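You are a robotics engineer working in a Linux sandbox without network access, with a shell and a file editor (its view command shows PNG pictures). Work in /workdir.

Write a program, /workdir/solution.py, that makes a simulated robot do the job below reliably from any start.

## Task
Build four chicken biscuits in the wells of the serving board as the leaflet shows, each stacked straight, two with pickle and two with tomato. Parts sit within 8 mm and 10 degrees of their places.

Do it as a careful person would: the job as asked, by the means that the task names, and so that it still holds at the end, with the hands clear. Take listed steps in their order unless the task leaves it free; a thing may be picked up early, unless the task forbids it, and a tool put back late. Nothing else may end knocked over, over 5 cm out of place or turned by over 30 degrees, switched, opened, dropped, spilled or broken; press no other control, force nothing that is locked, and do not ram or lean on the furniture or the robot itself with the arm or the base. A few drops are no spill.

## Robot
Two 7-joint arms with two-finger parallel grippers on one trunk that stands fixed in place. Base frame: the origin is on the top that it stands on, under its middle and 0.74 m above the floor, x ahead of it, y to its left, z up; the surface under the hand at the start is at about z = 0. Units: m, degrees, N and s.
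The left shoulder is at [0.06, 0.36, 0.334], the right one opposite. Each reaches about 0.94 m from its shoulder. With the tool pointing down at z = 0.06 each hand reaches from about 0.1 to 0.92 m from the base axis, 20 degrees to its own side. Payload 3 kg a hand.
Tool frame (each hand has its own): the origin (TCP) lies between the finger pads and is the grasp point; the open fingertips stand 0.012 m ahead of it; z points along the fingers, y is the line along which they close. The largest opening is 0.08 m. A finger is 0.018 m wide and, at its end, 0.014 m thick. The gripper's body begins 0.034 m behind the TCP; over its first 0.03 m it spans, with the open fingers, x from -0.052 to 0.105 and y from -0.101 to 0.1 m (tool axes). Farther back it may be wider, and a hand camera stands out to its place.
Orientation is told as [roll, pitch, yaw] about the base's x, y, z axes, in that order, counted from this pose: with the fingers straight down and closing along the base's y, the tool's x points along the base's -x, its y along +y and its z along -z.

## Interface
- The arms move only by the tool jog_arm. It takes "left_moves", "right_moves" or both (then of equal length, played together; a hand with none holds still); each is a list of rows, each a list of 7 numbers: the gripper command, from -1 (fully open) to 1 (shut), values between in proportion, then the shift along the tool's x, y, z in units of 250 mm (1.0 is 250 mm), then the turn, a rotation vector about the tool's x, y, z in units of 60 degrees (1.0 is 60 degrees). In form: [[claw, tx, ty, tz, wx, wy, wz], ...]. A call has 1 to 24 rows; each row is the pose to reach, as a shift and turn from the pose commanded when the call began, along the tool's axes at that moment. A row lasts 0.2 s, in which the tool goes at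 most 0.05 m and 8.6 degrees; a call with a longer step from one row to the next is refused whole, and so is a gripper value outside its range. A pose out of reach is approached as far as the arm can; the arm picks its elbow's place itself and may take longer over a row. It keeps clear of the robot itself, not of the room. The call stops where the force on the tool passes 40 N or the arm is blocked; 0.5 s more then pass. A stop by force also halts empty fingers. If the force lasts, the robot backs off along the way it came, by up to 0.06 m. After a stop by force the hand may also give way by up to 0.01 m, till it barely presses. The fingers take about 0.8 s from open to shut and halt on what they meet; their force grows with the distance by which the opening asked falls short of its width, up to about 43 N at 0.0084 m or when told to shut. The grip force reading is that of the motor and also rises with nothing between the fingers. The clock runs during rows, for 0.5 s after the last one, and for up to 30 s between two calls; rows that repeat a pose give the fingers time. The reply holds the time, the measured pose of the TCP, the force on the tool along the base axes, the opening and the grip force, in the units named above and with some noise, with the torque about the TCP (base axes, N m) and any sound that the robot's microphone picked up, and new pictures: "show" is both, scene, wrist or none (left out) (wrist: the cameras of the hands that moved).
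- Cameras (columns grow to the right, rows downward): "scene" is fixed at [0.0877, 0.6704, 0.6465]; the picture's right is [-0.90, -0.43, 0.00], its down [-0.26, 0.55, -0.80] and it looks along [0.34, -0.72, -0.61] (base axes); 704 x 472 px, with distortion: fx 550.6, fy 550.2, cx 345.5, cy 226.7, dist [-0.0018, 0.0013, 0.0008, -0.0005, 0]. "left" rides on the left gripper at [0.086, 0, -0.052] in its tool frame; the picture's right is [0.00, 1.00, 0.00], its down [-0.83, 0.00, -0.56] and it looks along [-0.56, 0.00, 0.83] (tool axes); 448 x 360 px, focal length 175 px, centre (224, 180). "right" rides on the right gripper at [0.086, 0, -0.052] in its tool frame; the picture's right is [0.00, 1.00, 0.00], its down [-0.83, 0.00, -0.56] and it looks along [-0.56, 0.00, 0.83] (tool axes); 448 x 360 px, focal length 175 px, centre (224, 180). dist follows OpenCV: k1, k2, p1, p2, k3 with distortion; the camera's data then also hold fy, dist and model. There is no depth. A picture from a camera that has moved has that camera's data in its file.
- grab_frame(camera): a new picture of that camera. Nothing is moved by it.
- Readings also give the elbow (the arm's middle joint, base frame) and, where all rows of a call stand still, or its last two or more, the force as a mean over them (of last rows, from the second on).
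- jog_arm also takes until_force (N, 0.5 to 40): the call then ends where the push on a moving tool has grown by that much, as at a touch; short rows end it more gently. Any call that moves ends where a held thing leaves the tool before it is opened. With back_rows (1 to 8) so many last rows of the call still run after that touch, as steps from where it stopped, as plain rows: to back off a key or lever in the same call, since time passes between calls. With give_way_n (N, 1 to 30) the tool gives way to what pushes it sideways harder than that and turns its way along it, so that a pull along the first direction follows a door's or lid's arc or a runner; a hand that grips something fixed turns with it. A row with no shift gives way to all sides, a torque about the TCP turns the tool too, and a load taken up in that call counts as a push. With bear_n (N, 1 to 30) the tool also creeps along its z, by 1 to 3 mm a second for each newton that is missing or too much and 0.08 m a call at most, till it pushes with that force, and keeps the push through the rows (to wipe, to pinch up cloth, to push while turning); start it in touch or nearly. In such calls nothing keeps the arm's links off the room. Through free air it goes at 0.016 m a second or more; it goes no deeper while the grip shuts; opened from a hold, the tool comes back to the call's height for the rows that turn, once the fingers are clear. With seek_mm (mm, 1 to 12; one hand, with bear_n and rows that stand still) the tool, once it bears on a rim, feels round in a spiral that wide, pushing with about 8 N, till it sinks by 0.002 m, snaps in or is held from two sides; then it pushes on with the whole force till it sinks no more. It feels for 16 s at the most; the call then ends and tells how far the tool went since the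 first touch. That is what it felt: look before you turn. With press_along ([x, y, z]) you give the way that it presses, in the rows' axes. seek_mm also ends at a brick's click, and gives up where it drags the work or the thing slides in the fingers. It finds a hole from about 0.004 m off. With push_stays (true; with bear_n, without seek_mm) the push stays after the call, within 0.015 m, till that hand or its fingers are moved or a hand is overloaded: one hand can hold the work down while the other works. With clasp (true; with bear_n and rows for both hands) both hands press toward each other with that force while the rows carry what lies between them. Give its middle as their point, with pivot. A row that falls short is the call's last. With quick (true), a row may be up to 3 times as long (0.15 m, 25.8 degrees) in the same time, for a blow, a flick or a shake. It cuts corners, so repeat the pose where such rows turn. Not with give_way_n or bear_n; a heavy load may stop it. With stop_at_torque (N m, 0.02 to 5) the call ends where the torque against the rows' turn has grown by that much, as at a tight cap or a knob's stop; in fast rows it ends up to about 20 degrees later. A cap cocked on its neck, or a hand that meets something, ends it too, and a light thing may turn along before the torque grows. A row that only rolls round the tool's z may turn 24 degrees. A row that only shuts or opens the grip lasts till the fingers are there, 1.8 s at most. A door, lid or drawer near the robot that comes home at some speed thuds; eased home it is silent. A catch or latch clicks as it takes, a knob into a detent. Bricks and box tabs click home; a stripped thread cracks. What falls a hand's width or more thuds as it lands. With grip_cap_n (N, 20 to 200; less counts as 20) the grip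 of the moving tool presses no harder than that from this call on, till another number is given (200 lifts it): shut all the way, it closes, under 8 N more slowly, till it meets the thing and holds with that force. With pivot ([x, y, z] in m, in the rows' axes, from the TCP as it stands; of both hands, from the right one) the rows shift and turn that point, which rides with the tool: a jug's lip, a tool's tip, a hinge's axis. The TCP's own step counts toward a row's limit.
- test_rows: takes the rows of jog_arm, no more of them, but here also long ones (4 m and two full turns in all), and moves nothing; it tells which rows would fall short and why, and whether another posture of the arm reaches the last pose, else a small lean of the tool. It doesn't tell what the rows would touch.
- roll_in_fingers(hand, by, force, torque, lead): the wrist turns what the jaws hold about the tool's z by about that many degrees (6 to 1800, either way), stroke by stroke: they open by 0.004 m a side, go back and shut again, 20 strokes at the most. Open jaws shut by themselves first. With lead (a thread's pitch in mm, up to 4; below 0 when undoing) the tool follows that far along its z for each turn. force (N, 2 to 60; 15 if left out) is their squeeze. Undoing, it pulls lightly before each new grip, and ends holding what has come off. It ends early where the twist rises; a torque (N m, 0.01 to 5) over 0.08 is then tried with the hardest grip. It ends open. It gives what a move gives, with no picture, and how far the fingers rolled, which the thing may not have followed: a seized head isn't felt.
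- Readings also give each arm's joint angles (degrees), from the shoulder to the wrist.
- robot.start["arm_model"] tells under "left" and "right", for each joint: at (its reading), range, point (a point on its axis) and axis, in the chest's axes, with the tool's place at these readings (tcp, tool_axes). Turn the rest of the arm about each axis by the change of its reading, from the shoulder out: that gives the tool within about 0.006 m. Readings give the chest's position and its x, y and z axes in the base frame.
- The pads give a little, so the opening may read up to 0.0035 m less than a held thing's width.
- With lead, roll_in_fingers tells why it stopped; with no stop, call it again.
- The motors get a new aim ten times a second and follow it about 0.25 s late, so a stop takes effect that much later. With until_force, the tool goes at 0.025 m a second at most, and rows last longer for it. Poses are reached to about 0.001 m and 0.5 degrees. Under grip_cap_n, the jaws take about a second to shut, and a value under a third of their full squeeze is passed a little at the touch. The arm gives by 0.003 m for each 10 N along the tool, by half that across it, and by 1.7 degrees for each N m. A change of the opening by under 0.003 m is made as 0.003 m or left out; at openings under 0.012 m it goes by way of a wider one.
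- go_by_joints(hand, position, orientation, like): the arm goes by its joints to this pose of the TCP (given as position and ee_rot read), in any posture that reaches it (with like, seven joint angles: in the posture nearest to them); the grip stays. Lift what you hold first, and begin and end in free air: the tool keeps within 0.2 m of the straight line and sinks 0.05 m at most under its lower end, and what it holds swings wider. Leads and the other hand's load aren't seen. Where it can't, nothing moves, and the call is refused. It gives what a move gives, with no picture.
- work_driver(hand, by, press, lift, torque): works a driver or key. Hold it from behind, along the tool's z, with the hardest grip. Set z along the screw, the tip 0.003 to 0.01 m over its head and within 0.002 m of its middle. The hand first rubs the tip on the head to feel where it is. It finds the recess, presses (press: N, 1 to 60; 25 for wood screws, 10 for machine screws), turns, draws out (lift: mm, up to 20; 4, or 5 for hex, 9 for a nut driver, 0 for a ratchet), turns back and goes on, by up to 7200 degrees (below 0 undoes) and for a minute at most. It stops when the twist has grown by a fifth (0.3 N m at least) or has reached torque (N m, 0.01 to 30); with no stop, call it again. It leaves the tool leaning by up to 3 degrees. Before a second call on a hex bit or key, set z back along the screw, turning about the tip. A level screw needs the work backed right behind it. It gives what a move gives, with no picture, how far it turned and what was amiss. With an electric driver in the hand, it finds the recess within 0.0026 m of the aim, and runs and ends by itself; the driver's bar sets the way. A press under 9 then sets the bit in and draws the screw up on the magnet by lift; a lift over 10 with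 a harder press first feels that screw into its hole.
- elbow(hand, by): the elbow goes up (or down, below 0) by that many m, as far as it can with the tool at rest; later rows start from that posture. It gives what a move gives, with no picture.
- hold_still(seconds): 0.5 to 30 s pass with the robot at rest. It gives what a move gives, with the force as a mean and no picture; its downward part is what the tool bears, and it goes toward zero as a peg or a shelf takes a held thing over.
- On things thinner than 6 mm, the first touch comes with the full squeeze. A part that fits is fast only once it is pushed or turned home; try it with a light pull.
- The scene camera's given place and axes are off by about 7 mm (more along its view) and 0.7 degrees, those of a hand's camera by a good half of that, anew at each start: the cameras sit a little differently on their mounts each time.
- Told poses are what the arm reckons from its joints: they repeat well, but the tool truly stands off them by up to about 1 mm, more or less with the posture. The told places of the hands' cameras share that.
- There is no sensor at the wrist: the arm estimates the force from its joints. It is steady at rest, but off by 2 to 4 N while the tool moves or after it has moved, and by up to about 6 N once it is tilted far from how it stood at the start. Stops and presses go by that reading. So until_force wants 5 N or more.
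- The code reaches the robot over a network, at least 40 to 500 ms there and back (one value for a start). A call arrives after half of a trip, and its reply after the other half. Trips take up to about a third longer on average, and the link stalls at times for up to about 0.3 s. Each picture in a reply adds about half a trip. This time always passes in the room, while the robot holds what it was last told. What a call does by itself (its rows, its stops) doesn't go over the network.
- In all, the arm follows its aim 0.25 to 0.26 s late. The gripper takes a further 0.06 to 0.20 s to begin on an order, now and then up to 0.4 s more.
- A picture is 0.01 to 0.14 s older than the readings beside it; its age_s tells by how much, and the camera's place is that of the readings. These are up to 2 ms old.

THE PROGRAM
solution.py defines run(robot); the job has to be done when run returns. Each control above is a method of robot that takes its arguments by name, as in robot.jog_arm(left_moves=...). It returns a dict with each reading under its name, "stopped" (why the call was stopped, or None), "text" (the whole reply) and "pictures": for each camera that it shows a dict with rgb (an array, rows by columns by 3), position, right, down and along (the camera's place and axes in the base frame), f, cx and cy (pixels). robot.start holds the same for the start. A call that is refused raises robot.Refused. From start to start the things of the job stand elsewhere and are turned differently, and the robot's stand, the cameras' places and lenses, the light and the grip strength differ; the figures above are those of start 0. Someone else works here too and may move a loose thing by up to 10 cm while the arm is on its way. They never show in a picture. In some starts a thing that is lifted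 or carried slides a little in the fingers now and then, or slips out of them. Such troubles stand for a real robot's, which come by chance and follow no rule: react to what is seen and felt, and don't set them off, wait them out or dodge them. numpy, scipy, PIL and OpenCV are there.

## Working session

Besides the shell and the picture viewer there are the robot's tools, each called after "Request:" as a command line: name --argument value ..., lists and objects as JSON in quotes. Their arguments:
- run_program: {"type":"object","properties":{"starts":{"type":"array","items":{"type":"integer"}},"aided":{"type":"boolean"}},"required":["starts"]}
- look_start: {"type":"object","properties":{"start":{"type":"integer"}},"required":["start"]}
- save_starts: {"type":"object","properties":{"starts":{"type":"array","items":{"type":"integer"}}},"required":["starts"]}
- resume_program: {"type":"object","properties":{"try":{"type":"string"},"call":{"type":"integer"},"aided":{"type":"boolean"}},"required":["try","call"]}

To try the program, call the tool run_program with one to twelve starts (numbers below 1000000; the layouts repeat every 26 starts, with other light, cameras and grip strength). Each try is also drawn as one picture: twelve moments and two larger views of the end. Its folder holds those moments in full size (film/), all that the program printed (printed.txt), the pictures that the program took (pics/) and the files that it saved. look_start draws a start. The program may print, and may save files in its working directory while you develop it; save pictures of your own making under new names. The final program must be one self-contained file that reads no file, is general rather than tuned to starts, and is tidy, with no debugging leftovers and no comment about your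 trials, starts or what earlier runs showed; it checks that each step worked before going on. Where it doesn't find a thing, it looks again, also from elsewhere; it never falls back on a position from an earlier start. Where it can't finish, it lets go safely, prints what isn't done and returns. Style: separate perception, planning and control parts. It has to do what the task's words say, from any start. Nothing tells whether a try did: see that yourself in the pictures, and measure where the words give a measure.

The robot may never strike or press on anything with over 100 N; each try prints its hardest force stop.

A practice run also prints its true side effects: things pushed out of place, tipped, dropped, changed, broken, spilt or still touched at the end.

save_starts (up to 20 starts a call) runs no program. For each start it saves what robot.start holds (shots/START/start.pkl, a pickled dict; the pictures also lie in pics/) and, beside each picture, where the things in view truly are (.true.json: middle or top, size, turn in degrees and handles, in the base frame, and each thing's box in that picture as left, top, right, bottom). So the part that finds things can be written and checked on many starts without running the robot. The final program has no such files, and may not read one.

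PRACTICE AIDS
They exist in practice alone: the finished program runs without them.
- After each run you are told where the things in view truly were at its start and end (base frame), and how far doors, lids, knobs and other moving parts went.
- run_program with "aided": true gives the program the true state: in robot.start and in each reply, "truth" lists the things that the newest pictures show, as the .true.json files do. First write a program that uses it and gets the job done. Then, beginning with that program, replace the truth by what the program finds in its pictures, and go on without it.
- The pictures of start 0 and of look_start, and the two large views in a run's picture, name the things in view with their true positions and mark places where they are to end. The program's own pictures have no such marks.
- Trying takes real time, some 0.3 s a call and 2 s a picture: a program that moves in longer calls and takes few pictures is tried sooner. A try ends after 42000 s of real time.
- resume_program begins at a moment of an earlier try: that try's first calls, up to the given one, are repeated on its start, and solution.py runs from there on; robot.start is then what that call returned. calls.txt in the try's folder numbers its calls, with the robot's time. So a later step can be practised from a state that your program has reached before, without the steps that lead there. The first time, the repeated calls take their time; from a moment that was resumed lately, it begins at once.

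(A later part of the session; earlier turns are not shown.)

```bash
cd /workdir && python -c "
import pickle,cv2,numpy as np,json
for i in range(26):
    s=pickle.load(open(f'shots/{i}/start.pkl','rb'))
    th={}
    for c in ['scene','left','right']:
        for t in json.load(open(f'shots/{i}/pics/000_{c}.true.json'))['things']:
            th[(t['name'],tuple(t['centre']))]=t
    print(i,'L',s['left_position'],s['left_ee_rot'],'R',s['right_position'],s['right_ee_rot'],'chest',s['chest position'],'cam',s['pictures']['scene']['position'], s['pictures']['left']['f'],s['pictures']['right']['f'],s['pictures']['left']['rgb'].shape)
    names=sorted(set(k[0] for k in th))
    for n in names:
        L=[t for k,t in th.items() if k[0]==n]
        print('   ',n,L[0]['size'],L[0]['foot_top_z'],[tuple(t['centre'][:2]) for t in L], L[0]['yaw'] if 'board' in n else '')
"
```

```text
0 L [0.5846, 0.1119, 0.3474] [0.0, 0.0, 0.0] R [0.4606, -0.3532, 0.291] [0.0, 0.2, -0.1] chest [-0.0, -0.0, 0.3341] cam [0.0877 0.6704 0.6465] 174.8 174.8 (360, 448, 3)
    biscuit base [0.054, 0.054, 0.016] [0.004, 0.02] [(0.202, 0.161), (0.272, 0.155), (0.341, 0.148), (0.411, 0.142)] 
    biscuit crown [0.054, 0.054, 0.022] [0.004, 0.026] [(0.211, 0.261), (0.281, 0.254), (0.35, 0.248)] 
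    fried chicken round [0.055, 0.055, 0.017] [0.004, 0.021] [(0.232, -0.25), (0.302, -0.248), (0.372, -0.246), (0.442, -0.245)] 
    pickle slice [0.042, 0.042, 0.008] [0.004, 0.012] [(0.234, -0.35), (0.444, -0.345)] 
    serving board [0.2, 0.27, 0.017] [0.0, 0.017] [(0.322, -0.05)] -82.0
    tomato slice [0.048, 0.048, 0.008] [0.004, 0.012] [(0.304, -0.348), (0.374, -0.346)] 
1 L [0.4648, 0.2209, 0.2991] [0.0, 0.0, 0.1] R [0.6111, -0.2784, 0.3271] [0.0, 0.0, 0.1] chest [0.0002, 0.0, 0.334] cam [ 0.0066 -0.0921  1.0592] 174.8 174.8 (360, 448, 3)
    biscuit base [0.054, 0.054, 0.016] [0.004, 0.02] [(0.233, 0.246), (0.303, 0.249), (0.373, 0.252), (0.443, 0.255)] 
    biscuit crown [0.054, 0.054, 0.022] [0.004, 0.026] [(0.229, 0.346), (0.299, 0.349), (0.369, 0.352)] 
    fried chicken round [0.055, 0.055, 0.017] [0.004, 0.021] [(0.206, -0.148), (0.276, -0.148), (0.346, -0.148), (0.416, -0.147)] 
    pickle slice [0.042, 0.042, 0.008] [0.004, 0.012] [(0.207, -0.248), (0.417, -0.247)] 
    serving board [0.2, 0.27, 0.017] [0.0, 0.017] [(0.325, 0.038)] -87.0
    tomato slice [0.048, 0.048, 0.008] [0.004, 0.012] [(0.277, -0.248), (0.347, -0.248)] 
2 L [0.5538, 0.0814, 0.2423] [0.0, 0.0, -0.1] R [0.3883, -0.3557, 0.3221] [-0.1, 0.0, 0.0] chest [0.0001, 0.0, 0.334] cam [ 0.0075 -0.6265  0.7615] 174.8 174.8 (360, 448, 3)
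    biscuit base [0.054, 0.054, 0.016] [0.004, 0.02] [(0.189, 0.149), (0.258, 0.155), (0.328, 0.161), (0.398, 0.167)] 
    biscuit crown [0.054, 0.054, 0.022] [0.004, 0.026] [(0.18, 0.248), (0.25, 0.254), (0.32, 0.26)] 
    fried chicken round [0.055, 0.055, 0.017] [0.004, 0.021] [(0.232, -0.241), (0.302, -0.24), (0.372, -0.24), (0.442, -0.239)] 
    pickle slice [0.042, 0.042, 0.008] [0.004, 0.012] [(0.233, -0.341), (0.443, -0.339)] 
    serving board [0.2, 0.27, 0.017] [0.0, 0.017] [(0.302, -0.042)] -97.0
    tomato slice [0.048, 0.048, 0.008] [0.004, 0.012] [(0.303, -0.34), (0.373, -0.34)] 
3 L [0.6099, 0.1476, 0.3125] [0.0, 0.0, 0.0] R [0.4301, -0.3204, 0.2426] [0.0, -0.1, 0.0] chest [0.0, -0.0002, 0.3341] cam [0.0461 0.0697 1.0331] 174.8 174.8 (360, 448, 3)
    biscuit base [0.054, 0.054, 0.016] [0.004, 0.02] [(0.191, 0.214), (0.258, 0.192), (0.324, 0.17), (0.391, 0.149)] 
    biscuit crown [0.054, 0.054, 0.022] [0.004, 0.026] [(0.222, 0.309), (0.289, 0.287), (0.355, 0.265)] 
    fried chicken round [0.055, 0.055, 0.017] [0.004, 0.021] [(0.251, -0.243), (0.321, -0.241), (0.391, -0.239), (0.461, -0.237)] 
    pickle slice [0.042, 0.042, 0.008] [0.004, 0.012] [(0.253, -0.343), (0.463, -0.337)] 
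    serving board [0.2, 0.27, 0.017] [0.0, 0.017] [(0.361, -0.048)] -96.0
    tomato slice [0.048, 0.048, 0.008] [0.004, 0.012] [(0.323, -0.341), (0.393, -0.339)] 
4 L [0.5431, 0.2528, 0.3059] [0.0, 0.1, 0.0] R [0.5448, -0.1648, 0.256] [0.0, 0.1, 0.0] chest [0.0002, 0.0001, 0.3341] cam [ 0.1447 -0.6174  0.6936] 174.8 174.8 (360, 448, 3)
    biscuit base [0.054, 0.054, 0.016] [0.004, 0.02] [(0.206, 0.297), (0.276, 0.295), (0.346, 0.293), (0.416, 0.29)] 
    biscuit crown [0.054, 0.054, 0.022] [0.004, 0.026] [(0.209, 0.397), (0.279, 0.395), (0.349, 0.393)] 
    fried chicken round [0.055, 0.055, 0.017] [0.004, 0.021] [(0.237, -0.138), (0.307, -0.135), (0.377, -0.133), (0.447, -0.131)] 
    pickle slice [0.042, 0.042, 0.008] [0.004, 0.012] [(0.241, -0.238), (0.45, -0.231)] 
    serving board [0.2, 0.27, 0.017] [0.0, 0.017] [(0.322, 0.045)] -91.0
    tomato slice [0.048, 0.048, 0.008] [0.004, 0.012] [(0.311, -0.235), (0.381, -0.233)] 
5 L [0.481, 0.2127, 0.2934] [0.0, 0.1, 0.0] R [0.5763, -0.194, 0.2408] [0.0, 0.0, 0.0] chest [-0.0, 0.0, 0.334] cam [ 0.0065 -0.1183  1.0375] 174.8 174.8 (360, 448, 3)
    biscuit base [0.054, 0.054, 0.016] [0.004, 0.02] [(0.19, 0.298), (0.26, 0.295), (0.33, 0.291), (0.4, 0.287)] 
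    biscuit crown [0.054, 0.054, 0.022] [0.004, 0.026] [(0.195, 0.398), (0.265, 0.394), (0.335, 0.391)] 
    fried chicken round [0.055, 0.055, 0.017] [0.004, 0.021] [(0.15, -0.129), (0.22, -0.133), (0.29, -0.137), (0.36, -0.14)] 
    pickle slice [0.042, 0.042, 0.008] [0.004, 0.012] [(0.145, -0.229), (0.355, -0.24)] 
    serving board [0.2, 0.27, 0.017] [0.0, 0.017] [(0.282, 0.069)] -92.0
    tomato slice [0.048, 0.048, 0.008] [0.004, 0.012] [(0.215, -0.233), (0.285, -0.237)] 
6 L [0.6417, 0.217, 0.3308] [-0.1, 0.1, 0.0] R [0.4958, -0.2586, 0.2579] [0.0, 0.2, -0.1] chest [0.0, -0.0, 0.334] cam [0.0762 0.6713 0.7726] 174.8 174.8 (360, 448, 3)
    biscuit base [0.054, 0.054, 0.016] [0.004, 0.02] [(0.2, 0.24), (0.27, 0.239), (0.34, 0.237), (0.41, 0.236)] 
    biscuit crown [0.054, 0.054, 0.022] [0.004, 0.026] [(0.202, 0.34), (0.272, 0.339), (0.342, 0.337), (0.411, 0.336)] 
    corn cob [0.045, 0.045, 0.068] [0.004, 0.072] [(0.417, -0.414)] 
    fried chicken round [0.055, 0.055, 0.017] [0.004, 0.021] [(0.3, -0.185), (0.37, -0.183), (0.44, -0.181)] 
    pickle slice [0.042, 0.042, 0.008] [0.004, 0.012] [(0.444, -0.281)] 
    serving board [0.2, 0.27, 0.017] [0.0, 0.017] [(0.359, 0.001)] -88.0
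    tomato slice [0.048, 0.048, 0.008] [0.004, 0.012] [(0.304, -0.285), (0.374, -0.283)] 
7 L [0.5697, 0.0828, 0.2924] [0.0, 0.0, 0.0] R [0.4349, -0.362, 0.2661] [0.0, -0.1, 0.0] chest [0.0001, 0.0001, 0.3338] cam [ 0.0047 -0.7002  0.6746] 174.8 174.8 (360, 448, 3)
    biscuit base [0.054, 0.054, 0.016] [0.004, 0.02] [(0.22, 0.153), (0.29, 0.151), (0.36, 0.149), (0.43, 0.147)] 
    biscuit crown [0.054, 0.054, 0.022] [0.004, 0.026] [(0.223, 0.253), (0.293, 0.251), (0.363, 0.249)] 
    fried chicken round [0.055, 0.055, 0.017] [0.004, 0.021] [(0.216, -0.24), (0.285, -0.232), (0.355, -0.224), (0.425, -0.217)] 
    pickle slice [0.042, 0.042, 0.008] [0.004, 0.012] [(0.227, -0.339), (0.436, -0.316)] 
    serving board [0.2, 0.27, 0.017] [0.0, 0.017] [(0.319, -0.03)] -92.0
    tomato slice [0.048, 0.048, 0.008] [0.004, 0.012] [(0.297, -0.332), (0.366, -0.324)] 
8 L [0.4765, 0.2319, 0.2725] [0.0, 0.0, 0.0] R [0.52, -0.1468, 0.2448] [0.0, 0.0, 0.0] chest [-0.0001, 0.0, 0.334] cam [0.0119 0.0608 1.0182] 174.8 174.8 (360, 448, 3)
    biscuit base [0.054, 0.054, 0.016] [0.004, 0.02] [(0.211, 0.259), (0.28, 0.271), (0.349, 0.282), (0.418, 0.294)] 
    biscuit crown [0.054, 0.054, 0.022] [0.004, 0.026] [(0.195, 0.358), (0.264, 0.37), (0.333, 0.381)] 
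    fried chicken round [0.055, 0.055, 0.017] [0.004, 0.021] [(0.24, -0.142), (0.31, -0.136), (0.379, -0.131), (0.449, -0.125)] 
    pickle slice [0.042, 0.042, 0.008] [0.004, 0.012] [(0.248, -0.242), (0.457, -0.225)] 
    serving board [0.2, 0.27, 0.017] [0.0, 0.017] [(0.312, 0.069)] -92.0
    tomato slice [0.048, 0.048, 0.008] [0.004, 0.012] [(0.318, -0.236), (0.387, -0.23)] 
9 L [0.632, 0.142, 0.253] [0.0, -0.1, 0.1] R [0.5229, -0.3399, 0.3] [-0.1, 0.0, 0.0] chest [0.0001, -0.0002, 0.3339] cam [ 0.0612 -0.0033  1.0581] 174.8 174.8 (360, 448, 3)
    biscuit base [0.054, 0.054, 0.016] [0.004, 0.02] [(0.216, 0.166), (0.284, 0.181), (0.353, 0.197), (0.421, 0.212)] 
    biscuit crown [0.054, 0.054, 0.022] [0.004, 0.026] [(0.194, 0.264), (0.262, 0.279), (0.331, 0.294)] 
    fried chicken round [0.055, 0.055, 0.017] [0.004, 0.021] [(0.221, -0.221), (0.291, -0.227), (0.36, -0.233), (0.43, -0.239)] 
    pickle slice [0.042, 0.042, 0.008] [0.004, 0.012] [(0.213, -0.321), (0.422, -0.338)] 
    serving board [0.2, 0.27, 0.017] [0.0, 0.017] [(0.355, -0.033)] 91.0
    tomato slice [0.048, 0.048, 0.008] [0.004, 0.012] [(0.283, -0.327), (0.352, -0.333)] 
10 L [0.5205, 0.2976, 0.2789] [0.0, 0.0, 0.0] R [0.5554, -0.2005, 0.2506] [0.0, 0.0, 0.0] chest [0.0001, -0.0, 0.3339] cam [0.0142 0.6386 0.7817] 174.8 174.8 (360, 448, 3)
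    biscuit base [0.054, 0.054, 0.016] [0.004, 0.02] [(0.188, 0.264), (0.258, 0.256), (0.327, 0.247), (0.396, 0.239)] 
    biscuit crown [0.054, 0.054, 0.022] [0.004, 0.026] [(0.2, 0.363), (0.27, 0.355), (0.339, 0.346)] 
    fried chicken round [0.055, 0.055, 0.017] [0.004, 0.021] [(0.217, -0.138), (0.287, -0.135), (0.357, -0.132), (0.426, -0.129)] 
    pickle slice [0.042, 0.042, 0.008] [0.004, 0.012] [(0.221, -0.238), (0.431, -0.228)] 
    serving board [0.2, 0.27, 0.017] [0.0, 0.017] [(0.352, 0.05)] -88.0
    tomato slice [0.048, 0.048, 0.008] [0.004, 0.012] [(0.291, -0.235), (0.361, -0.232)] 
11 L [0.4628, 0.292, 0.3335] [0.0, 0.0, 0.0] R [0.5122, -0.1448, 0.3446] [0.0, 0.0, 0.0] chest [-0.0001, -0.0, 0.334] cam [0.0072 0.6801 0.7912] 174.8 174.8 (360, 448, 3)
    biscuit base [0.054, 0.054, 0.016] [0.004, 0.02] [(0.181, 0.31), (0.251, 0.302), (0.32, 0.294), (0.39, 0.286)] 
    biscuit crown [0.054, 0.054, 0.022] [0.004, 0.026] [(0.193, 0.409), (0.262, 0.401), (0.332, 0.393)] 
    fried chicken round [0.055, 0.055, 0.017] [0.004, 0.021] [(0.213, -0.133), (0.282, -0.136), (0.352, -0.139), (0.422, -0.142)] 
    pickle slice [0.042, 0.042, 0.008] [0.004, 0.012] [(0.209, -0.233), (0.418, -0.241)] 
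    serving board [0.2, 0.27, 0.017] [0.0, 0.017] [(0.331, 0.057)] -89.0
    tomato slice [0.048, 0.048, 0.008] [0.004, 0.012] [(0.279, -0.236), (0.349, -0.239)] 
12 L [0.5341, 0.2628, 0.2867] [0.0, 0.0, 0.0] R [0.6129, -0.2272, 0.2567] [0.0, 0.0, 0.0] chest [0.0002, -0.0, 0.334] cam [ 0.0849 -0.1958  1.0448] 174.8 174.8 (360, 448, 3)
    biscuit base [0.054, 0.054, 0.016] [0.004, 0.02] [(0.174, 0.295), (0.244, 0.286), (0.313, 0.278), (0.383, 0.269)] 
    biscuit crown [0.054, 0.054, 0.022] [0.004, 0.026] [(0.186, 0.394), (0.256, 0.385), (0.325, 0.377)] 
    fried chicken round [0.055, 0.055, 0.017] [0.004, 0.021] [(0.157, -0.132), (0.227, -0.131), (0.297, -0.131), (0.367, -0.13)] 
    pickle slice [0.042, 0.042, 0.008] [0.004, 0.012] [(0.158, -0.232), (0.368, -0.23)] 
    serving board [0.2, 0.27, 0.017] [0.0, 0.017] [(0.33, 0.057)] -85.0
    tomato slice [0.048, 0.048, 0.008] [0.004, 0.012] [(0.228, -0.231), (0.298, -0.231)] 
13 L [0.5672, 0.3384, 0.3172] [0.0, 0.0, 0.0] R [0.5215, -0.1581, 0.3177] [0.0, 0.0, 0.0] chest [0.0001, -0.0, 0.3339] cam [0.126  0.7294 0.7208] 174.8 174.8 (360, 448, 3)
    biscuit base [0.054, 0.054, 0.016] [0.004, 0.02] [(0.188, 0.254), (0.258, 0.252), (0.328, 0.25), (0.398, 0.248)] 
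    biscuit crown [0.054, 0.054, 0.022] [0.004, 0.026] [(0.191, 0.354), (0.261, 0.352), (0.331, 0.35)] 
    fried chicken round [0.055, 0.055, 0.017] [0.004, 0.021] [(0.23, -0.134), (0.299, -0.139), (0.369, -0.143), (0.439, -0.148)] 
    pickle slice [0.042, 0.042, 0.008] [0.004, 0.012] [(0.223, -0.234), (0.433, -0.247)] 
    serving board [0.2, 0.27, 0.017] [0.0, 0.017] [(0.352, 0.063)] -85.0
    tomato slice [0.048, 0.048, 0.008] [0.004, 0.012] [(0.293, -0.238), (0.363, -0.243)] 
14 L [0.557, 0.0557, 0.3241] [0.0, 0.0, 0.0] R [0.5574, -0.3753, 0.2595] [0.0, 0.0, 0.0] chest [0.0, -0.0001, 0.3339] cam [ 0.008  -0.7353  0.6716] 174.8 174.8 (360, 448, 3)
    biscuit base [0.054, 0.054, 0.016] [0.004, 0.02] [(0.278, 0.191), (0.348, 0.186), (0.418, 0.182)] 
    biscuit crown [0.054, 0.054, 0.022] [0.004, 0.026] [(0.285, 0.291), (0.355, 0.286), (0.424, 0.282)] 
    corn cob [0.045, 0.045, 0.068] [0.004, 0.072] [(0.417, -0.464)] 
    fried chicken round [0.055, 0.055, 0.017] [0.004, 0.021] [(0.227, -0.236), (0.297, -0.232), (0.367, -0.228), (0.437, -0.224)] 
    pickle slice [0.042, 0.042, 0.008] [0.004, 0.012] [(0.233, -0.336), (0.443, -0.323)] 
    serving board [0.2, 0.27, 0.017] [0.0, 0.017] [(0.316, -0.037)] -89.0
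    tomato slice [0.048, 0.048, 0.008] [0.004, 0.012] [(0.303, -0.332), (0.373, -0.328)] 
15 L [0.603, 0.2655, 0.3261] [0.0, 0.0, 0.0] R [0.5757, -0.2194, 0.2405] [0.0, 0.0, 0.0] chest [0.0, 0.0, 0.3341] cam [0.0744 0.8743 0.4193] 174.8 174.8 (360, 448, 3)
    biscuit base [0.054, 0.054, 0.016] [0.004, 0.02] [(0.217, 0.23), (0.287, 0.238), (0.356, 0.246), (0.426, 0.254)] 
    biscuit crown [0.054, 0.054, 0.022] [0.004, 0.026] [(0.206, 0.33), (0.275, 0.338), (0.345, 0.346)] 
    fried chicken round [0.055, 0.055, 0.017] [0.004, 0.021] [(0.227, -0.15), (0.297, -0.149), (0.367, -0.148), (0.437, -0.147)] 
    pickle slice [0.042, 0.042, 0.008] [0.004, 0.012] [(0.228, -0.25), (0.438, -0.247)] 
    serving board [0.2, 0.27, 0.017] [0.0, 0.017] [(0.299, 0.04)] -86.0
    tomato slice [0.048, 0.048, 0.008] [0.004, 0.012] [(0.298, -0.249), (0.368, -0.248)] 
16 L [0.515, 0.2517, 0.3458] [0.0, 0.0, 0.0] R [0.4919, -0.2378, 0.3096] [0.0, 0.0, 0.0] chest [0.0001, -0.0001, 0.3339] cam [0.0826 0.7017 0.7709] 174.8 174.8 (360, 448, 3)
    biscuit base [0.054, 0.054, 0.016] [0.004, 0.02] [(0.194, 0.285), (0.262, 0.269), (0.33, 0.254), (0.398, 0.238)] 
    biscuit crown [0.054, 0.054, 0.022] [0.004, 0.026] [(0.216, 0.383), (0.284, 0.367), (0.353, 0.351)] 
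    fried chicken round [0.055, 0.055, 0.017] [0.004, 0.021] [(0.226, -0.127), (0.296, -0.13), (0.366, -0.133), (0.436, -0.136)] 
    pickle slice [0.042, 0.042, 0.008] [0.004, 0.012] [(0.221, -0.227), (0.431, -0.236)] 
    serving board [0.2, 0.27, 0.017] [0.0, 0.017] [(0.268, 0.045)] -90.0
    tomato slice [0.048, 0.048, 0.008] [0.004, 0.012] [(0.291, -0.23), (0.361, -0.233)] 
17 L [0.5934, 0.3637, 0.328] [0.0, -0.1, 0.1] R [0.6254, -0.1741, 0.3402] [-0.1, -0.1, 0.1] chest [-0.0001, 0.0002, 0.3341] cam [0.0954 0.8366 0.6082] 174.8 174.8 (360, 448, 3)
    biscuit base [0.054, 0.054, 0.016] [0.004, 0.02] [(0.24, 0.286), (0.31, 0.284), (0.38, 0.283), (0.45, 0.282)] 
    biscuit crown [0.054, 0.054, 0.022] [0.004, 0.026] [(0.242, 0.386), (0.312, 0.384), (0.382, 0.383)] 
    fried chicken round [0.055, 0.055, 0.017] [0.004, 0.021] [(0.219, -0.15), (0.289, -0.142), (0.358, -0.135), (0.428, -0.127)] 
    pickle slice [0.042, 0.042, 0.008] [0.004, 0.012] [(0.23, -0.249), (0.439, -0.226)] 
    serving board [0.2, 0.27, 0.017] [0.0, 0.017] [(0.213, 0.062)] -88.0
    tomato slice [0.048, 0.048, 0.008] [0.004, 0.012] [(0.3, -0.242), (0.369, -0.234)] 
18 L [0.5996, 0.2649, 0.3444] [0.0, 0.0, 0.1] R [0.5447, -0.1564, 0.2406] [0.0, 0.0, 0.1] chest [-0.0001, -0.0, 0.3339] cam [-0.1244 -0.2902  0.8802] 174.8 174.8 (360, 448, 3)
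    biscuit base [0.054, 0.054, 0.016] [0.004, 0.02] [(0.209, 0.288), (0.279, 0.287), (0.349, 0.287), (0.419, 0.286)] 
    biscuit crown [0.054, 0.054, 0.022] [0.004, 0.026] [(0.21, 0.388), (0.28, 0.387), (0.35, 0.387)] 
    fried chicken round [0.055, 0.055, 0.017] [0.004, 0.021] [(0.213, -0.131), (0.283, -0.134), (0.353, -0.137), (0.423, -0.141)] 
    pickle slice [0.042, 0.042, 0.008] [0.004, 0.012] [(0.208, -0.23), (0.418, -0.24)] 
    serving board [0.2, 0.27, 0.017] [0.0, 0.017] [(0.345, 0.063)] -90.0
    tomato slice [0.048, 0.048, 0.008] [0.004, 0.012] [(0.278, -0.234), (0.348, -0.237)] 
19 L [0.5521, 0.2285, 0.3147] [0.1, 0.1, -0.2] R [0.5833, -0.3518, 0.2436] [0.0, 0.0, 0.0] chest [0.0, 0.0002, 0.3338] cam [0.0333 0.1493 1.0742] 174.8 174.8 (360, 448, 3)
    biscuit base [0.054, 0.054, 0.016] [0.004, 0.02] [(0.212, 0.272), (0.28, 0.256), (0.348, 0.241), (0.416, 0.225)] 
    biscuit crown [0.054, 0.054, 0.022] [0.004, 0.026] [(0.234, 0.369), (0.302, 0.354), (0.37, 0.338)] 
    fried chicken round [0.055, 0.055, 0.017] [0.004, 0.021] [(0.213, -0.199), (0.282, -0.196), (0.352, -0.193), (0.422, -0.19)] 
    pickle slice [0.042, 0.042, 0.008] [0.004, 0.012] [(0.217, -0.298), (0.426, -0.29)] 
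    serving board [0.2, 0.27, 0.017] [0.0, 0.017] [(0.27, 0.014)] -87.0
    tomato slice [0.048, 0.048, 0.008] [0.004, 0.012] [(0.287, -0.296), (0.357, -0.293)] 
20 L [0.6422, 0.1939, 0.2556] [0.0, -0.1, 0.0] R [0.5437, -0.2648, 0.2565] [0.0, 0.0, 0.1] chest [0.0001, -0.0, 0.3338] cam [0.0635 0.123  1.0341] 174.8 174.8 (360, 448, 3)
    biscuit base [0.054, 0.054, 0.016] [0.004, 0.02] [(0.2, 0.225), (0.269, 0.216), (0.339, 0.208), (0.408, 0.199)] 
    biscuit crown [0.054, 0.054, 0.022] [0.004, 0.026] [(0.212, 0.324), (0.281, 0.315), (0.351, 0.307)] 
    fried chicken round [0.055, 0.055, 0.017] [0.004, 0.021] [(0.23, -0.173), (0.3, -0.172), (0.37, -0.171), (0.44, -0.169)] 
    pickle slice [0.042, 0.042, 0.008] [0.004, 0.012] [(0.232, -0.273), (0.442, -0.269)] 
    serving board [0.2, 0.27, 0.017] [0.0, 0.017] [(0.34, 0.01)] -90.0
    tomato slice [0.048, 0.048, 0.008] [0.004, 0.012] [(0.302, -0.272), (0.372, -0.271)] 
21 L [0.4612, 0.227, 0.331] [0.0, -0.1, 0.1] R [0.4583, -0.1599, 0.2459] [0.1, -0.1, 0.1] chest [0.0, 0.0, 0.334] cam [0.0637 0.0562 1.047 ] 174.8 174.8 (360, 448, 3)
    biscuit base [0.054, 0.054, 0.016] [0.004, 0.02] [(0.196, 0.288), (0.264, 0.274), (0.333, 0.259), (0.401, 0.245)] 
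    biscuit crown [0.054, 0.054, 0.022] [0.004, 0.026] [(0.216, 0.386), (0.285, 0.372), (0.353, 0.357)] 
    fried chicken round [0.055, 0.055, 0.017] [0.004, 0.021] [(0.226, -0.141), (0.296, -0.142), (0.366, -0.143), (0.436, -0.145)] 
    pickle slice [0.042, 0.042, 0.008] [0.004, 0.012] [(0.225, -0.241), (0.434, -0.245)] 
    serving board [0.2, 0.27, 0.017] [0.0, 0.017] [(0.307, 0.057)] -91.0
    tomato slice [0.048, 0.048, 0.008] [0.004, 0.012] [(0.295, -0.242), (0.365, -0.243)] 
22 L [0.6065, 0.1598, 0.3121] [0.0, 0.0, 0.0] R [0.5253, -0.3436, 0.3411] [0.0, 0.0, 0.0] chest [-0.0, -0.0001, 0.3341] cam [0.0557 0.1355 1.0433] 174.8 174.8 (360, 448, 3)
    biscuit base [0.054, 0.054, 0.016] [0.004, 0.02] [(0.188, 0.153), (0.257, 0.163), (0.326, 0.174), (0.395, 0.184)] 
    biscuit crown [0.054, 0.054, 0.022] [0.004, 0.026] [(0.172, 0.251), (0.242, 0.262), (0.311, 0.272)] 
    fried chicken round [0.055, 0.055, 0.017] [0.004, 0.021] [(0.192, -0.243), (0.262, -0.235), (0.332, -0.227), (0.401, -0.22)] 
    pickle slice [0.042, 0.042, 0.008] [0.004, 0.012] [(0.204, -0.342), (0.412, -0.319)] 
    serving board [0.2, 0.27, 0.017] [0.0, 0.017] [(0.366, -0.033)] -92.0
    tomato slice [0.048, 0.048, 0.008] [0.004, 0.012] [(0.273, -0.334), (0.343, -0.327)] 
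23 L [0.5549, 0.0723, 0.324] [0.0, 0.0, 0.0] R [0.5391, -0.3516, 0.3026] [0.0, 0.0, 0.0] chest [0.0001, 0.0, 0.3341] cam [-0.0893  0.0945  1.0215] 174.8 174.8 (360, 448, 3)
    biscuit base [0.054, 0.054, 0.016] [0.004, 0.02] [(0.236, 0.158), (0.301, 0.184), (0.366, 0.21), (0.43, 0.236)] 
    biscuit crown [0.054, 0.054, 0.022] [0.004, 0.026] [(0.198, 0.251), (0.263, 0.277), (0.328, 0.303)] 
    fried chicken round [0.055, 0.055, 0.017] [0.004, 0.021] [(0.216, -0.219), (0.286, -0.223), (0.356, -0.228), (0.426, -0.232)] 
    pickle slice [0.042, 0.042, 0.008] [0.004, 0.012] [(0.21, -0.319), (0.419, -0.332)] 
    serving board [0.2, 0.27, 0.017] [0.0, 0.017] [(0.34, -0.04)] -90.0
    tomato slice [0.048, 0.048, 0.008] [0.004, 0.012] [(0.28, -0.323), (0.35, -0.328)] 
24 L [0.644, 0.2559, 0.2951] [0.0, 0.0, 0.0] R [0.5923, -0.2037, 0.2863] [0.0, 0.0, 0.0] chest [-0.0001, -0.0001, 0.3341] cam [0.0876 0.011  1.094 ] 174.8 174.8 (360, 448, 3)
    biscuit base [0.054, 0.054, 0.016] [0.004, 0.02] [(0.184, 0.288), (0.253, 0.279), (0.323, 0.27), (0.392, 0.262)] 
    biscuit crown [0.054, 0.054, 0.022] [0.004, 0.026] [(0.196, 0.387), (0.266, 0.378), (0.335, 0.37)] 
    fried chicken round [0.055, 0.055, 0.017] [0.004, 0.021] [(0.147, -0.139), (0.217, -0.142), (0.287, -0.146), (0.357, -0.149)] 
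    pickle slice [0.042, 0.042, 0.008] [0.004, 0.012] [(0.142, -0.239), (0.352, -0.249)] 
    serving board [0.2, 0.27, 0.017] [0.0, 0.017] [(0.362, 0.041)] -88.0
    tomato slice [0.048, 0.048, 0.008] [0.004, 0.012] [(0.212, -0.242), (0.282, -0.245)] 
25 L [0.5718, 0.2343, 0.2412] [0.0, 0.1, 0.1] R [0.5213, -0.1846, 0.2812] [0.0, 0.0, 0.0] chest [0.0001, -0.0001, 0.3341] cam [-0.047  -0.1841  1.3798] 174.8 174.8 (360, 448, 3)
    biscuit base [0.054, 0.054, 0.016] [0.004, 0.02] [(0.234, 0.279), (0.303, 0.292), (0.372, 0.304), (0.441, 0.317)] 
    biscuit crown [0.054, 0.054, 0.022] [0.004, 0.026] [(0.216, 0.378), (0.285, 0.39), (0.354, 0.403)] 
    fried chicken round [0.055, 0.055, 0.017] [0.004, 0.021] [(0.186, -0.149), (0.256, -0.15), (0.326, -0.151), (0.396, -0.152)] 
    pickle slice [0.042, 0.042, 0.008] [0.004, 0.012] [(0.185, -0.249), (0.395, -0.252)] 
    serving board [0.2, 0.27, 0.017] [0.0, 0.017] [(0.316, 0.06)] -85.0
    tomato slice [0.048, 0.048, 0.008] [0.004, 0.012] [(0.255, -0.25), (0.325, -0.251)] 
```

```bash
cd /workdir && python -c "
import pickle,cv2,numpy as np
ims=[]
for i in range(12,26):
    s=pickle.load(open(f'shots/{i}/start.pkl','rb'))
    im=s['pictures']['scene']['rgb'][:,:,::-1].copy()
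    im=cv2.resize(im,(528,354))
    cv2.putText(im,str(i),(10,30),0,1,(0,255,0),2)
    ims.append(im)
ims.append(ims[0]*0)
cv2.imwrite(f'tmp/m2.png',np.vstack([np.hstack(ims[3*r:3*r+3]) for r in range(5)]))
"
```

```text
(no output)
```

View /workdir/tmp/m2.png

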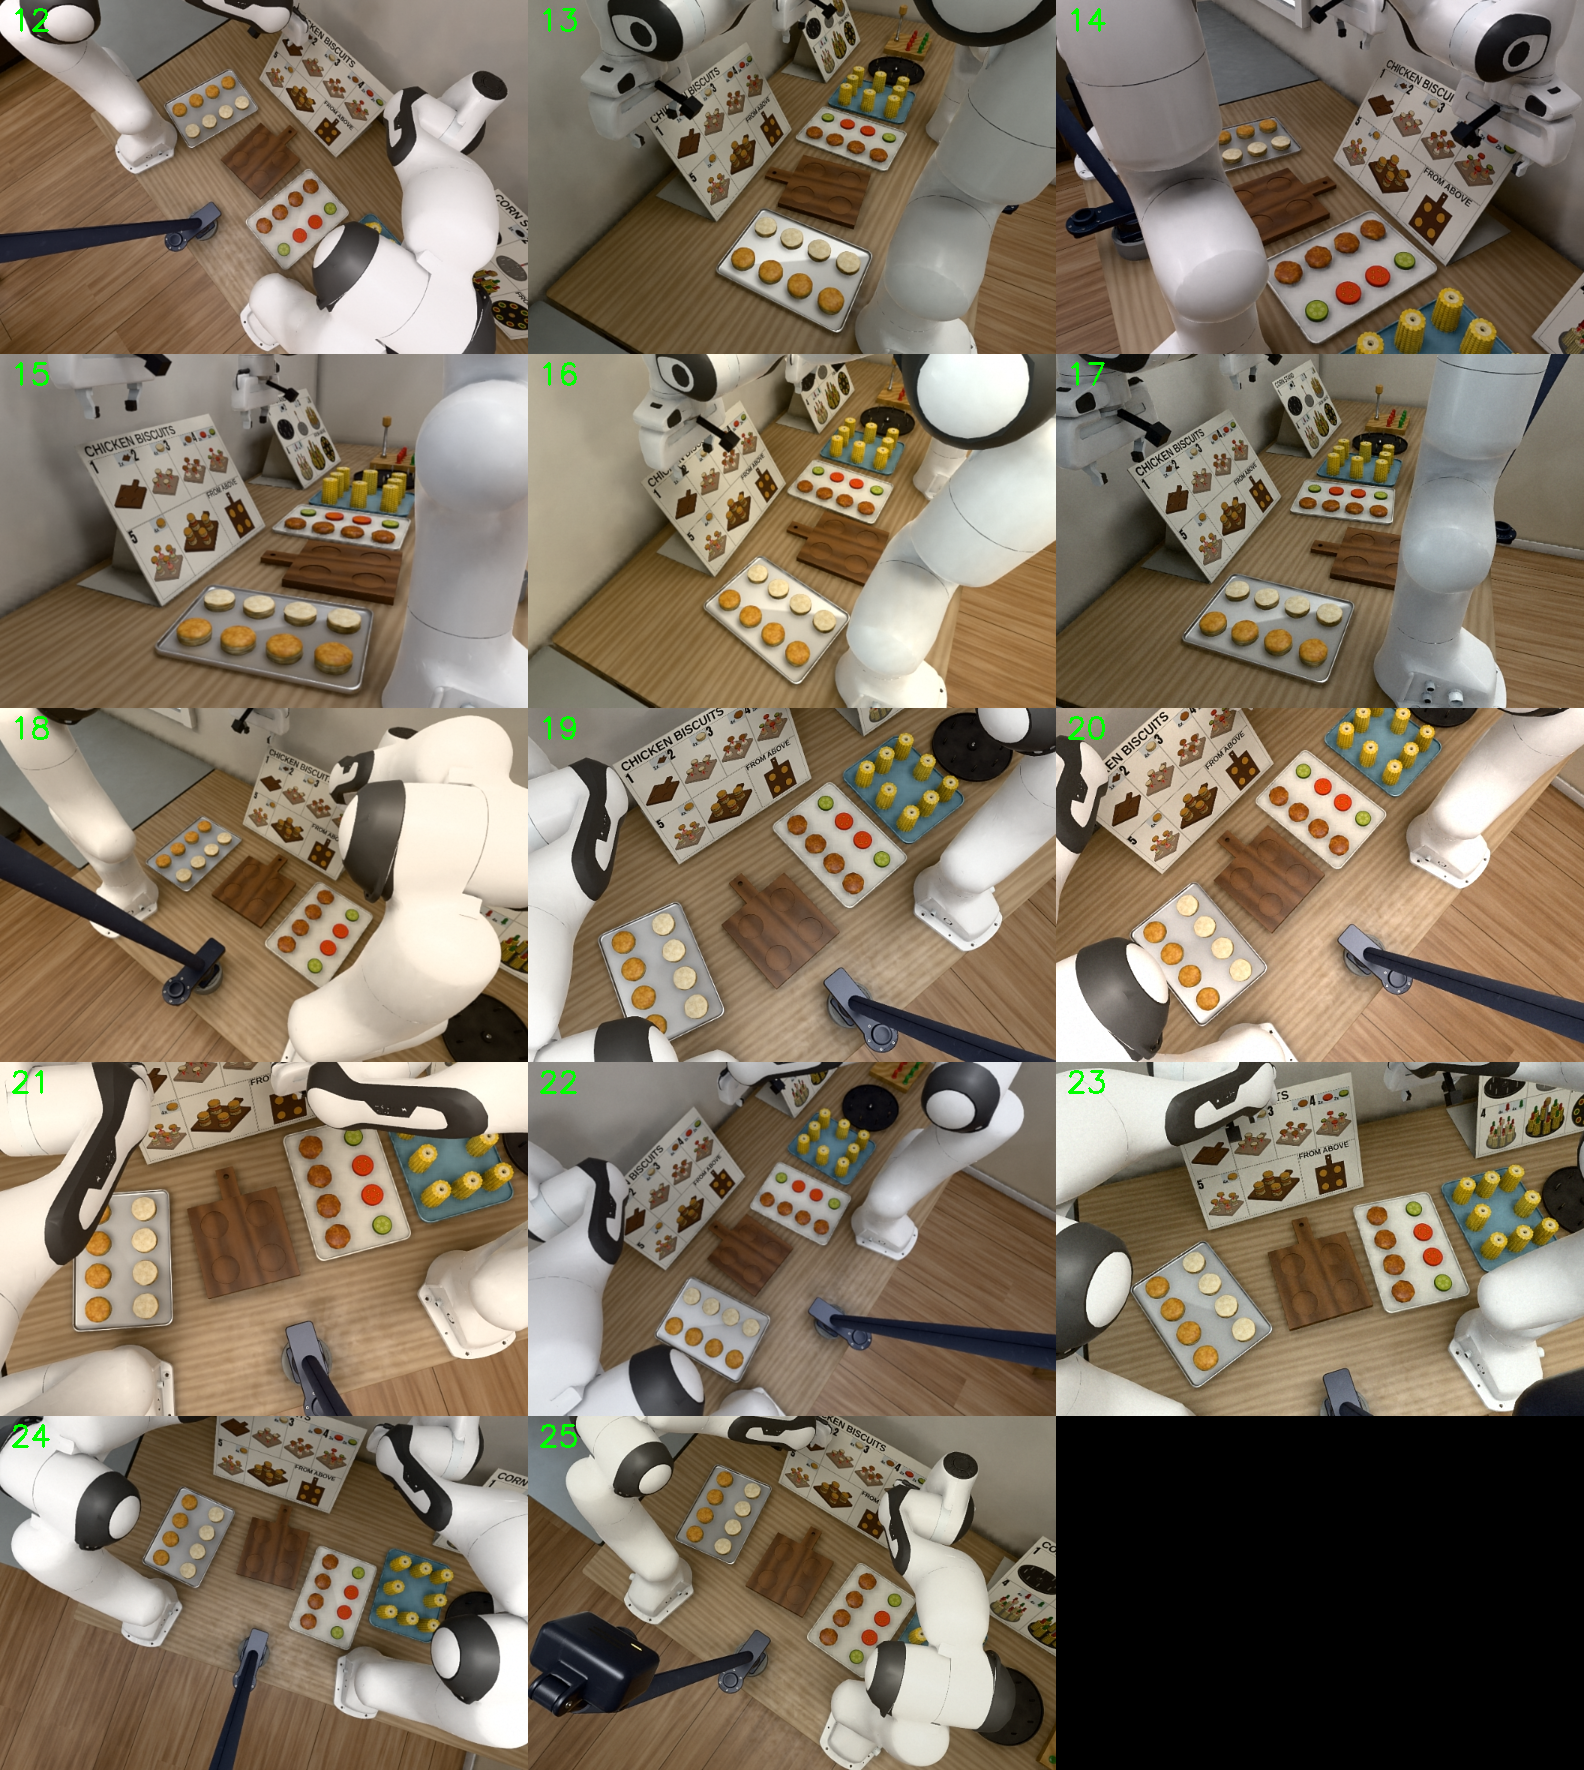

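Request:
look_start --start 9

```text
time_s: 0.0
left_position: [0.632, 0.142, 0.253]
left_ee_rot: [0.0, -0.1, 0.1]
left_contact_force: [0.0, 0.0, 0.0]
left_wrist_torque: [0.0, 0.0, 0.0]
left_grip_width: 0.0799
left_gripper_force: 0.1
left_joint angles: [13.8, 15.6, 7.6, 110.2, -2.5, 54.3, 22.6]
left_elbow: [0.216, 0.311, 0.6159]
right_position: [0.5229, -0.3399, 0.3]
right_ee_rot: [-0.1, 0.0, 0.0]
right_contact_force: [0.0, 0.0, 0.0]
right_wrist_torque: [0.0, 0.0, 0.0]
right_grip_width: 0.0799
right_gripper_force: 0.0
right_joint angles: [2.0, -12.2, 0.5, 137.3, 0.0, 54.9, 2.5]
right_elbow: [0.074, -0.359, 0.66]
chest position: [0.0001, -0.0002, 0.3339]
chest axes: [[1.0, 0.0004, 0.0], [-0.0004, 1.0, 0.0], [0.0, 0.0, 1.0]]
pictures: runs/003_start9/pics/000_scene.png, runs/003_start9/pics/000_right.png, runs/003_start9/pics/000_left.png
```

```bash
cd /workdir && cat > tmp/lib0.py <<'EOF'
import numpy as np, pickle, cv2
from scipy.spatial.transform import Rotation as Rot
R0=np.diag([-1.,1.,-1.])
def rot(rpy): return Rot.from_euler('xyz',rpy,degrees=True).as_matrix()@R0
class Bot:
    def __init__(s,robot):
        s.r=robot; s.last=robot.start; s.claw={'left':-1.,'right':-1.}; s.log=[]
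        s.cmd={h:s.pose(h) for h in ('left','right')}
    def pose(s,h): return np.array(s.last[h+'_position']),rot(s.last[h+'_ee_rot'])
    def rows(s,h,p,rpy,n=None,step=0.04,claw=None):
        p0,r0=s.cmd[h]
        d=r0.T@(np.array(p)-p0); w=Rot.from_matrix(r0.T@rot(rpy)).as_rotvec(degrees=True)
        m=int(max(1,np.ceil(np.linalg.norm(d)/step),np.ceil(np.linalg.norm(w)/8)))
        if n is None: return m
        if claw is not None: s.claw[h]=claw
        return [[s.claw[h],*(d*k/n/0.25),*(w*k/n/60)] for k in range(1,n+1)]
    def go(s,show=None,step=0.04,claw=None,hold=0,kw={},**t):
        n=max(s.rows(h,*v,step=step) for h,v in t.items())
        a={h+'_moves':s.rows(h,*v,n=n,claw=claw) for h,v in t.items()}
        for k in a: a[k]=[[float(x) for x in r] for r in a[k]+[a[k][-1]]*hold]
        if show: a['show']=show
        s.last=s.r.jog_arm(**a,**kw)
        for h,v in t.items():
            s.cmd[h]=(np.array(v[0],float),rot(v[1])) if not s.last['stopped'] else s.pose(h)
            L=s.last
            print(h,np.round(v[0],4),v[1],'->',L[h+'_position'],L[h+'_ee_rot'],'F',L[h+'_contact_force'],'w',L[h+'_grip_width'],L[h+'_gripper_force'],'t',L['time_s'],L['stopped'])
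        s.log.append(s.last)
        return s.last
    def save(s): pickle.dump(s.log,open('log.pkl','wb'))
EOF
cat tmp/lib0.py > solution.py && cat >> solution.py <<'EOF'
def run(robot):
    b=Bot(robot)
    b.go(left=([0.36,0.28,0.33],[0,0,0]),right=([0.36,-0.28,0.30],[0,0,0]),show='both')
    print(b.last['text'])
    print(b.last.keys())
    b.go(right=([0.36,-0.33,0.30],[0,0,0]),left=([0.36,0.04,0.30],[0,0,0]),show='wrist')
    b.go(left=([0.33,0.04,0.2],[0,0,0]),show='wrist')
    b.go(left=([0.42,0.0,0.26],[0,-20,0]),show='wrist')
    b.go(left=([0.36,0.33,0.25],[0,0,0]),show='wrist')
    b.go(right=([0.45,-0.12,0.27],[0,-20,0]),show='wrist')
    b.go(right=([0.50,-0.12,0.27],[0,-15,0]),show='wrist')
    b.save()
EOF
```

```text
(no output)
```

Request:
run_program --starts '[0]' --aided true

```text
start 0: the program ran to its end; ended at 14 s after 7 calls; force stops 0; side effects: none; picture: runs/004_start0/film.png
truly, at the start (base frame, m): serving board middle [0.322, -0.05, 0.009], turned -82.0 degrees; biscuit base middle [0.202, 0.161, 0.012], turned -95.0 degrees; fried chicken round middle [0.232, -0.25, 0.013], turned -58.0 degrees; pickle slice middle [0.234, -0.35, 0.008], turned -27.0 degrees; biscuit crown middle [0.211, 0.261, 0.015], turned -2.0 degrees; biscuit base middle [0.272, 0.155, 0.012], turned -28.0 degrees; fried chicken round middle [0.302, -0.248, 0.013], turned 9.0 degrees; tomato slice middle [0.304, -0.348, 0.008], turned 40.0 degrees; biscuit crown middle [0.281, 0.254, 0.015], turned 65.0 degrees; biscuit base middle [0.341, 0.148, 0.012], turned 39.0 degrees; fried chicken round middle [0.372, -0.246, 0.013], turned 76.0 degrees; tomato slice middle [0.374, -0.346, 0.008], turned 107.0 degrees; biscuit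 crown middle [0.35, 0.248, 0.015], turned 132.0 degrees; biscuit base middle [0.411, 0.142, 0.012], turned 106.0 degrees; fried chicken round middle [0.442, -0.245, 0.013], turned 143.0 degrees; pickle slice middle [0.444, -0.345, 0.008], turned 174.0 degrees
truly, at the end (base frame, m): serving board middle [0.322, -0.05, 0.009], turned -82.0 degrees; biscuit base middle [0.202, 0.161, 0.012], turned -95.0 degrees; fried chicken round middle [0.232, -0.25, 0.013], turned -58.0 degrees; pickle slice middle [0.234, -0.35, 0.008], turned -27.0 degrees; biscuit crown middle [0.211, 0.261, 0.015], turned -2.0 degrees; biscuit base middle [0.272, 0.155, 0.012], turned -28.0 degrees; fried chicken round middle [0.302, -0.248, 0.013], turned 9.0 degrees; tomato slice middle [0.304, -0.348, 0.008], turned 40.0 degrees; biscuit crown middle [0.281, 0.254, 0.015], turned 65.0 degrees; biscuit base middle [0.341, 0.148, 0.012], turned 39.0 degrees; fried chicken round middle [0.372, -0.246, 0.013], turned 76.0 degrees; tomato slice middle [0.374, -0.346, 0.008], turned 107.0 degrees; biscuit crown middle [0.35, 0.248, 0.015], turned 132.0 degrees; biscuit base middle [0.411, 0.142, 0.012], turned 106.0 degrees; fried chicken round middle [0.442, -0.245, 0.013], turned 143.0 degrees; pickle slice middle [0.444, -0.345, 0.008], turned 174.0 degrees
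left [0.36 0.28 0.33] [0, 0, 0] -> [0.3597, 0.2796, 0.3297] [-0.1, -0.1, 0.0] F [-0.8, -0.3, -0.1] w 0.08 0.0 t 2.3 None
right [ 0.36 -0.28  0.3 ] [0, 0, 0] -> [0.3594, -0.2808, 0.3001] [-0.1, 0.1, -0.1] F [1.7, -1.0, 0.7] w 0.08 0.1 t 2.3 None
time_s: 2.3
left_position: [0.3597, 0.2796, 0.3297]
left_ee_rot: [-0.1, -0.1, 0.0]
left_contact_force: [-0.8, -0.3, -0.1]
left_wrist_torque: [0.03, -0.15, 0.02]
left_grip_width: 0.08
left_gripper_force: 0.0
left_joint angles: [16.7, -44.5, -1.6, 158.5, -1.1, 65.9, 16.0]
left_elbow: [-0.0948, 0.4089, 0.6169]
right_position: [0.3594, -0.2808, 0.3001]
right_ee_rot: [-0.1, 0.1, -0.1]
right_contact_force: [1.7, -1.0, 0.7]
right_wrist_torque: [0.25, 0.02, 0.09]
right_grip_width: 0.08
right_gripper_force: 0.1
right_joint angles: [6.4, -43.0, 8.4, 161.7, 6.5, 61.3, 9.5]
right_elbow: [-0.096, -0.3652, 0.6208]
left joints allow a turn about the tool's z of: [280.0, -140.0]
right joints allow a turn about the tool's z of: [140.0, -280.0]
chest position: [-0.0, -0.0, 0.3341]
chest axes: [[1.0, 0.0, 0.0], [0.0, 1.0, 0.0], [0.0, 0.0, 1.0]]
dict_keys(['stopped', 'text', 'time_s', 'left_position', 'left_ee_rot', 'left_contact_force', 'left_wrist_torque', 'left_grip_width', 'left_gripper_force', 'left_joint angles', 'left_elbow', 'right_position', 'right_ee_rot', 'right_contact_force', 'right_wrist_torque', 'right_grip_width', 'right_gripper_force', 'right_joint angles', 'right_elbow', "left joints allow a turn about the tool's z of", "right joints allow a turn about the tool's z of", 'chest position', 'chest axes', 'truth', 'pictures'])
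right [ 0.36 -0.33  0.3 ] [0, 0, 0] -> [0.3593, -0.3304, 0.2996] [0.0, 0.2, -0.1] F [0.0, 2.4, 0.3] w 0.08 0.1 t 4.9 None
left [0.36 0.04 0.3 ] [0, 0, 0] -> [0.3601, 0.0398, 0.2999] [0.1, 0.0, 0.0] F [-1.3, 0.3, 1.6] w 0.08 0.1 t 4.9 None
left [0.33 0.04 0.2 ] [0, 0, 0] -> [0.3298, 0.0399, 0.2003] [0.0, 0.0, 0.1] F [-1.0, -0.5, 0.2] w 0.08 0.1 t 6.5 None
left [0.42 0.   0.26] [0, -20, 0] -> [0.4202, -0.0001, 0.2605] [0.2, -19.7, 0.0] F [-1.3, 0.3, 1.3] w 0.08 0.0 t 8.0 None
left [0.36 0.33 0.25] [0, 0, 0] -> [0.3594, 0.3296, 0.25] [-0.3, 0.0, 0.0] F [-2.2, -0.9, 0.9] w 0.08 0.1 t 10.6 None
right [ 0.45 -0.12  0.27] [0, -20, 0] -> [0.4493, -0.1204, 0.27] [0.1, -19.7, -0.1] F [-0.6, -1.4, 0.9] w 0.08 0.1 t 12.7 None
right [ 0.5  -0.12  0.27] [0, -15, 0] -> [0.5004, -0.1207, 0.2704] [0.0, -15.0, 0.1] F [-1.3, 0.3, 1.2] w 0.08 0.1 t 14.0 None
```

```bash
cd /workdir && ls -R runs/004_start0 && cat runs/004_start0/calls.txt | cut -c1-200 && python -c "
import cv2,glob,numpy as np
fs=sorted(glob.glob('runs/004_start0/pics/*_left.png')+glob.glob('runs/004_start0/pics/*_right.png'))
ims=[]
for f in fs:
    im=cv2.imread(f); cv2.putText(im,f.split('/')[-1],(5,350),0,0.6,(0,255,0),2); ims.append(im)
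while len(ims)%3: ims.append(ims[0]*0)
cv2.imwrite('tmp/a.png',np.vstack([np.hstack(ims[i:i+3]) for i in range(0,len(ims),3)]))
"
```

```text
runs/004_start0:
calls.txt
film
film.png
log.pkl
pics
printed.txt
solution.py

runs/004_start0/film:
00_0s.png
01_0s.png
02_2s.png
03_2s.png
04_2s.png
05_8s.png
06_8s.png
07_14s.png
08_14s.png
09_14s.png
10_14s.png
11_14s.png

runs/004_start0/pics:
000_left.json
000_left.png
000_right.json
000_right.png
000_scene.json
000_scene.png
001_left.json
001_left.png
001_right.json
001_right.png
001_scene.json
001_scene.png
002_left.json
002_left.png
002_right.json
002_right.png
003_left.json
003_left.png
004_left.json
004_left.png
006_left.json
006_left.png
007_right.json
007_right.png
008_right.json
008_right.png
1 2.3 s jog_arm
2 4.9 s jog_arm
3 6.5 s jog_arm
4 8.0 s jog_arm
5 10.6 s jog_arm
6 12.7 s jog_arm
7 14.0 s jog_arm
```

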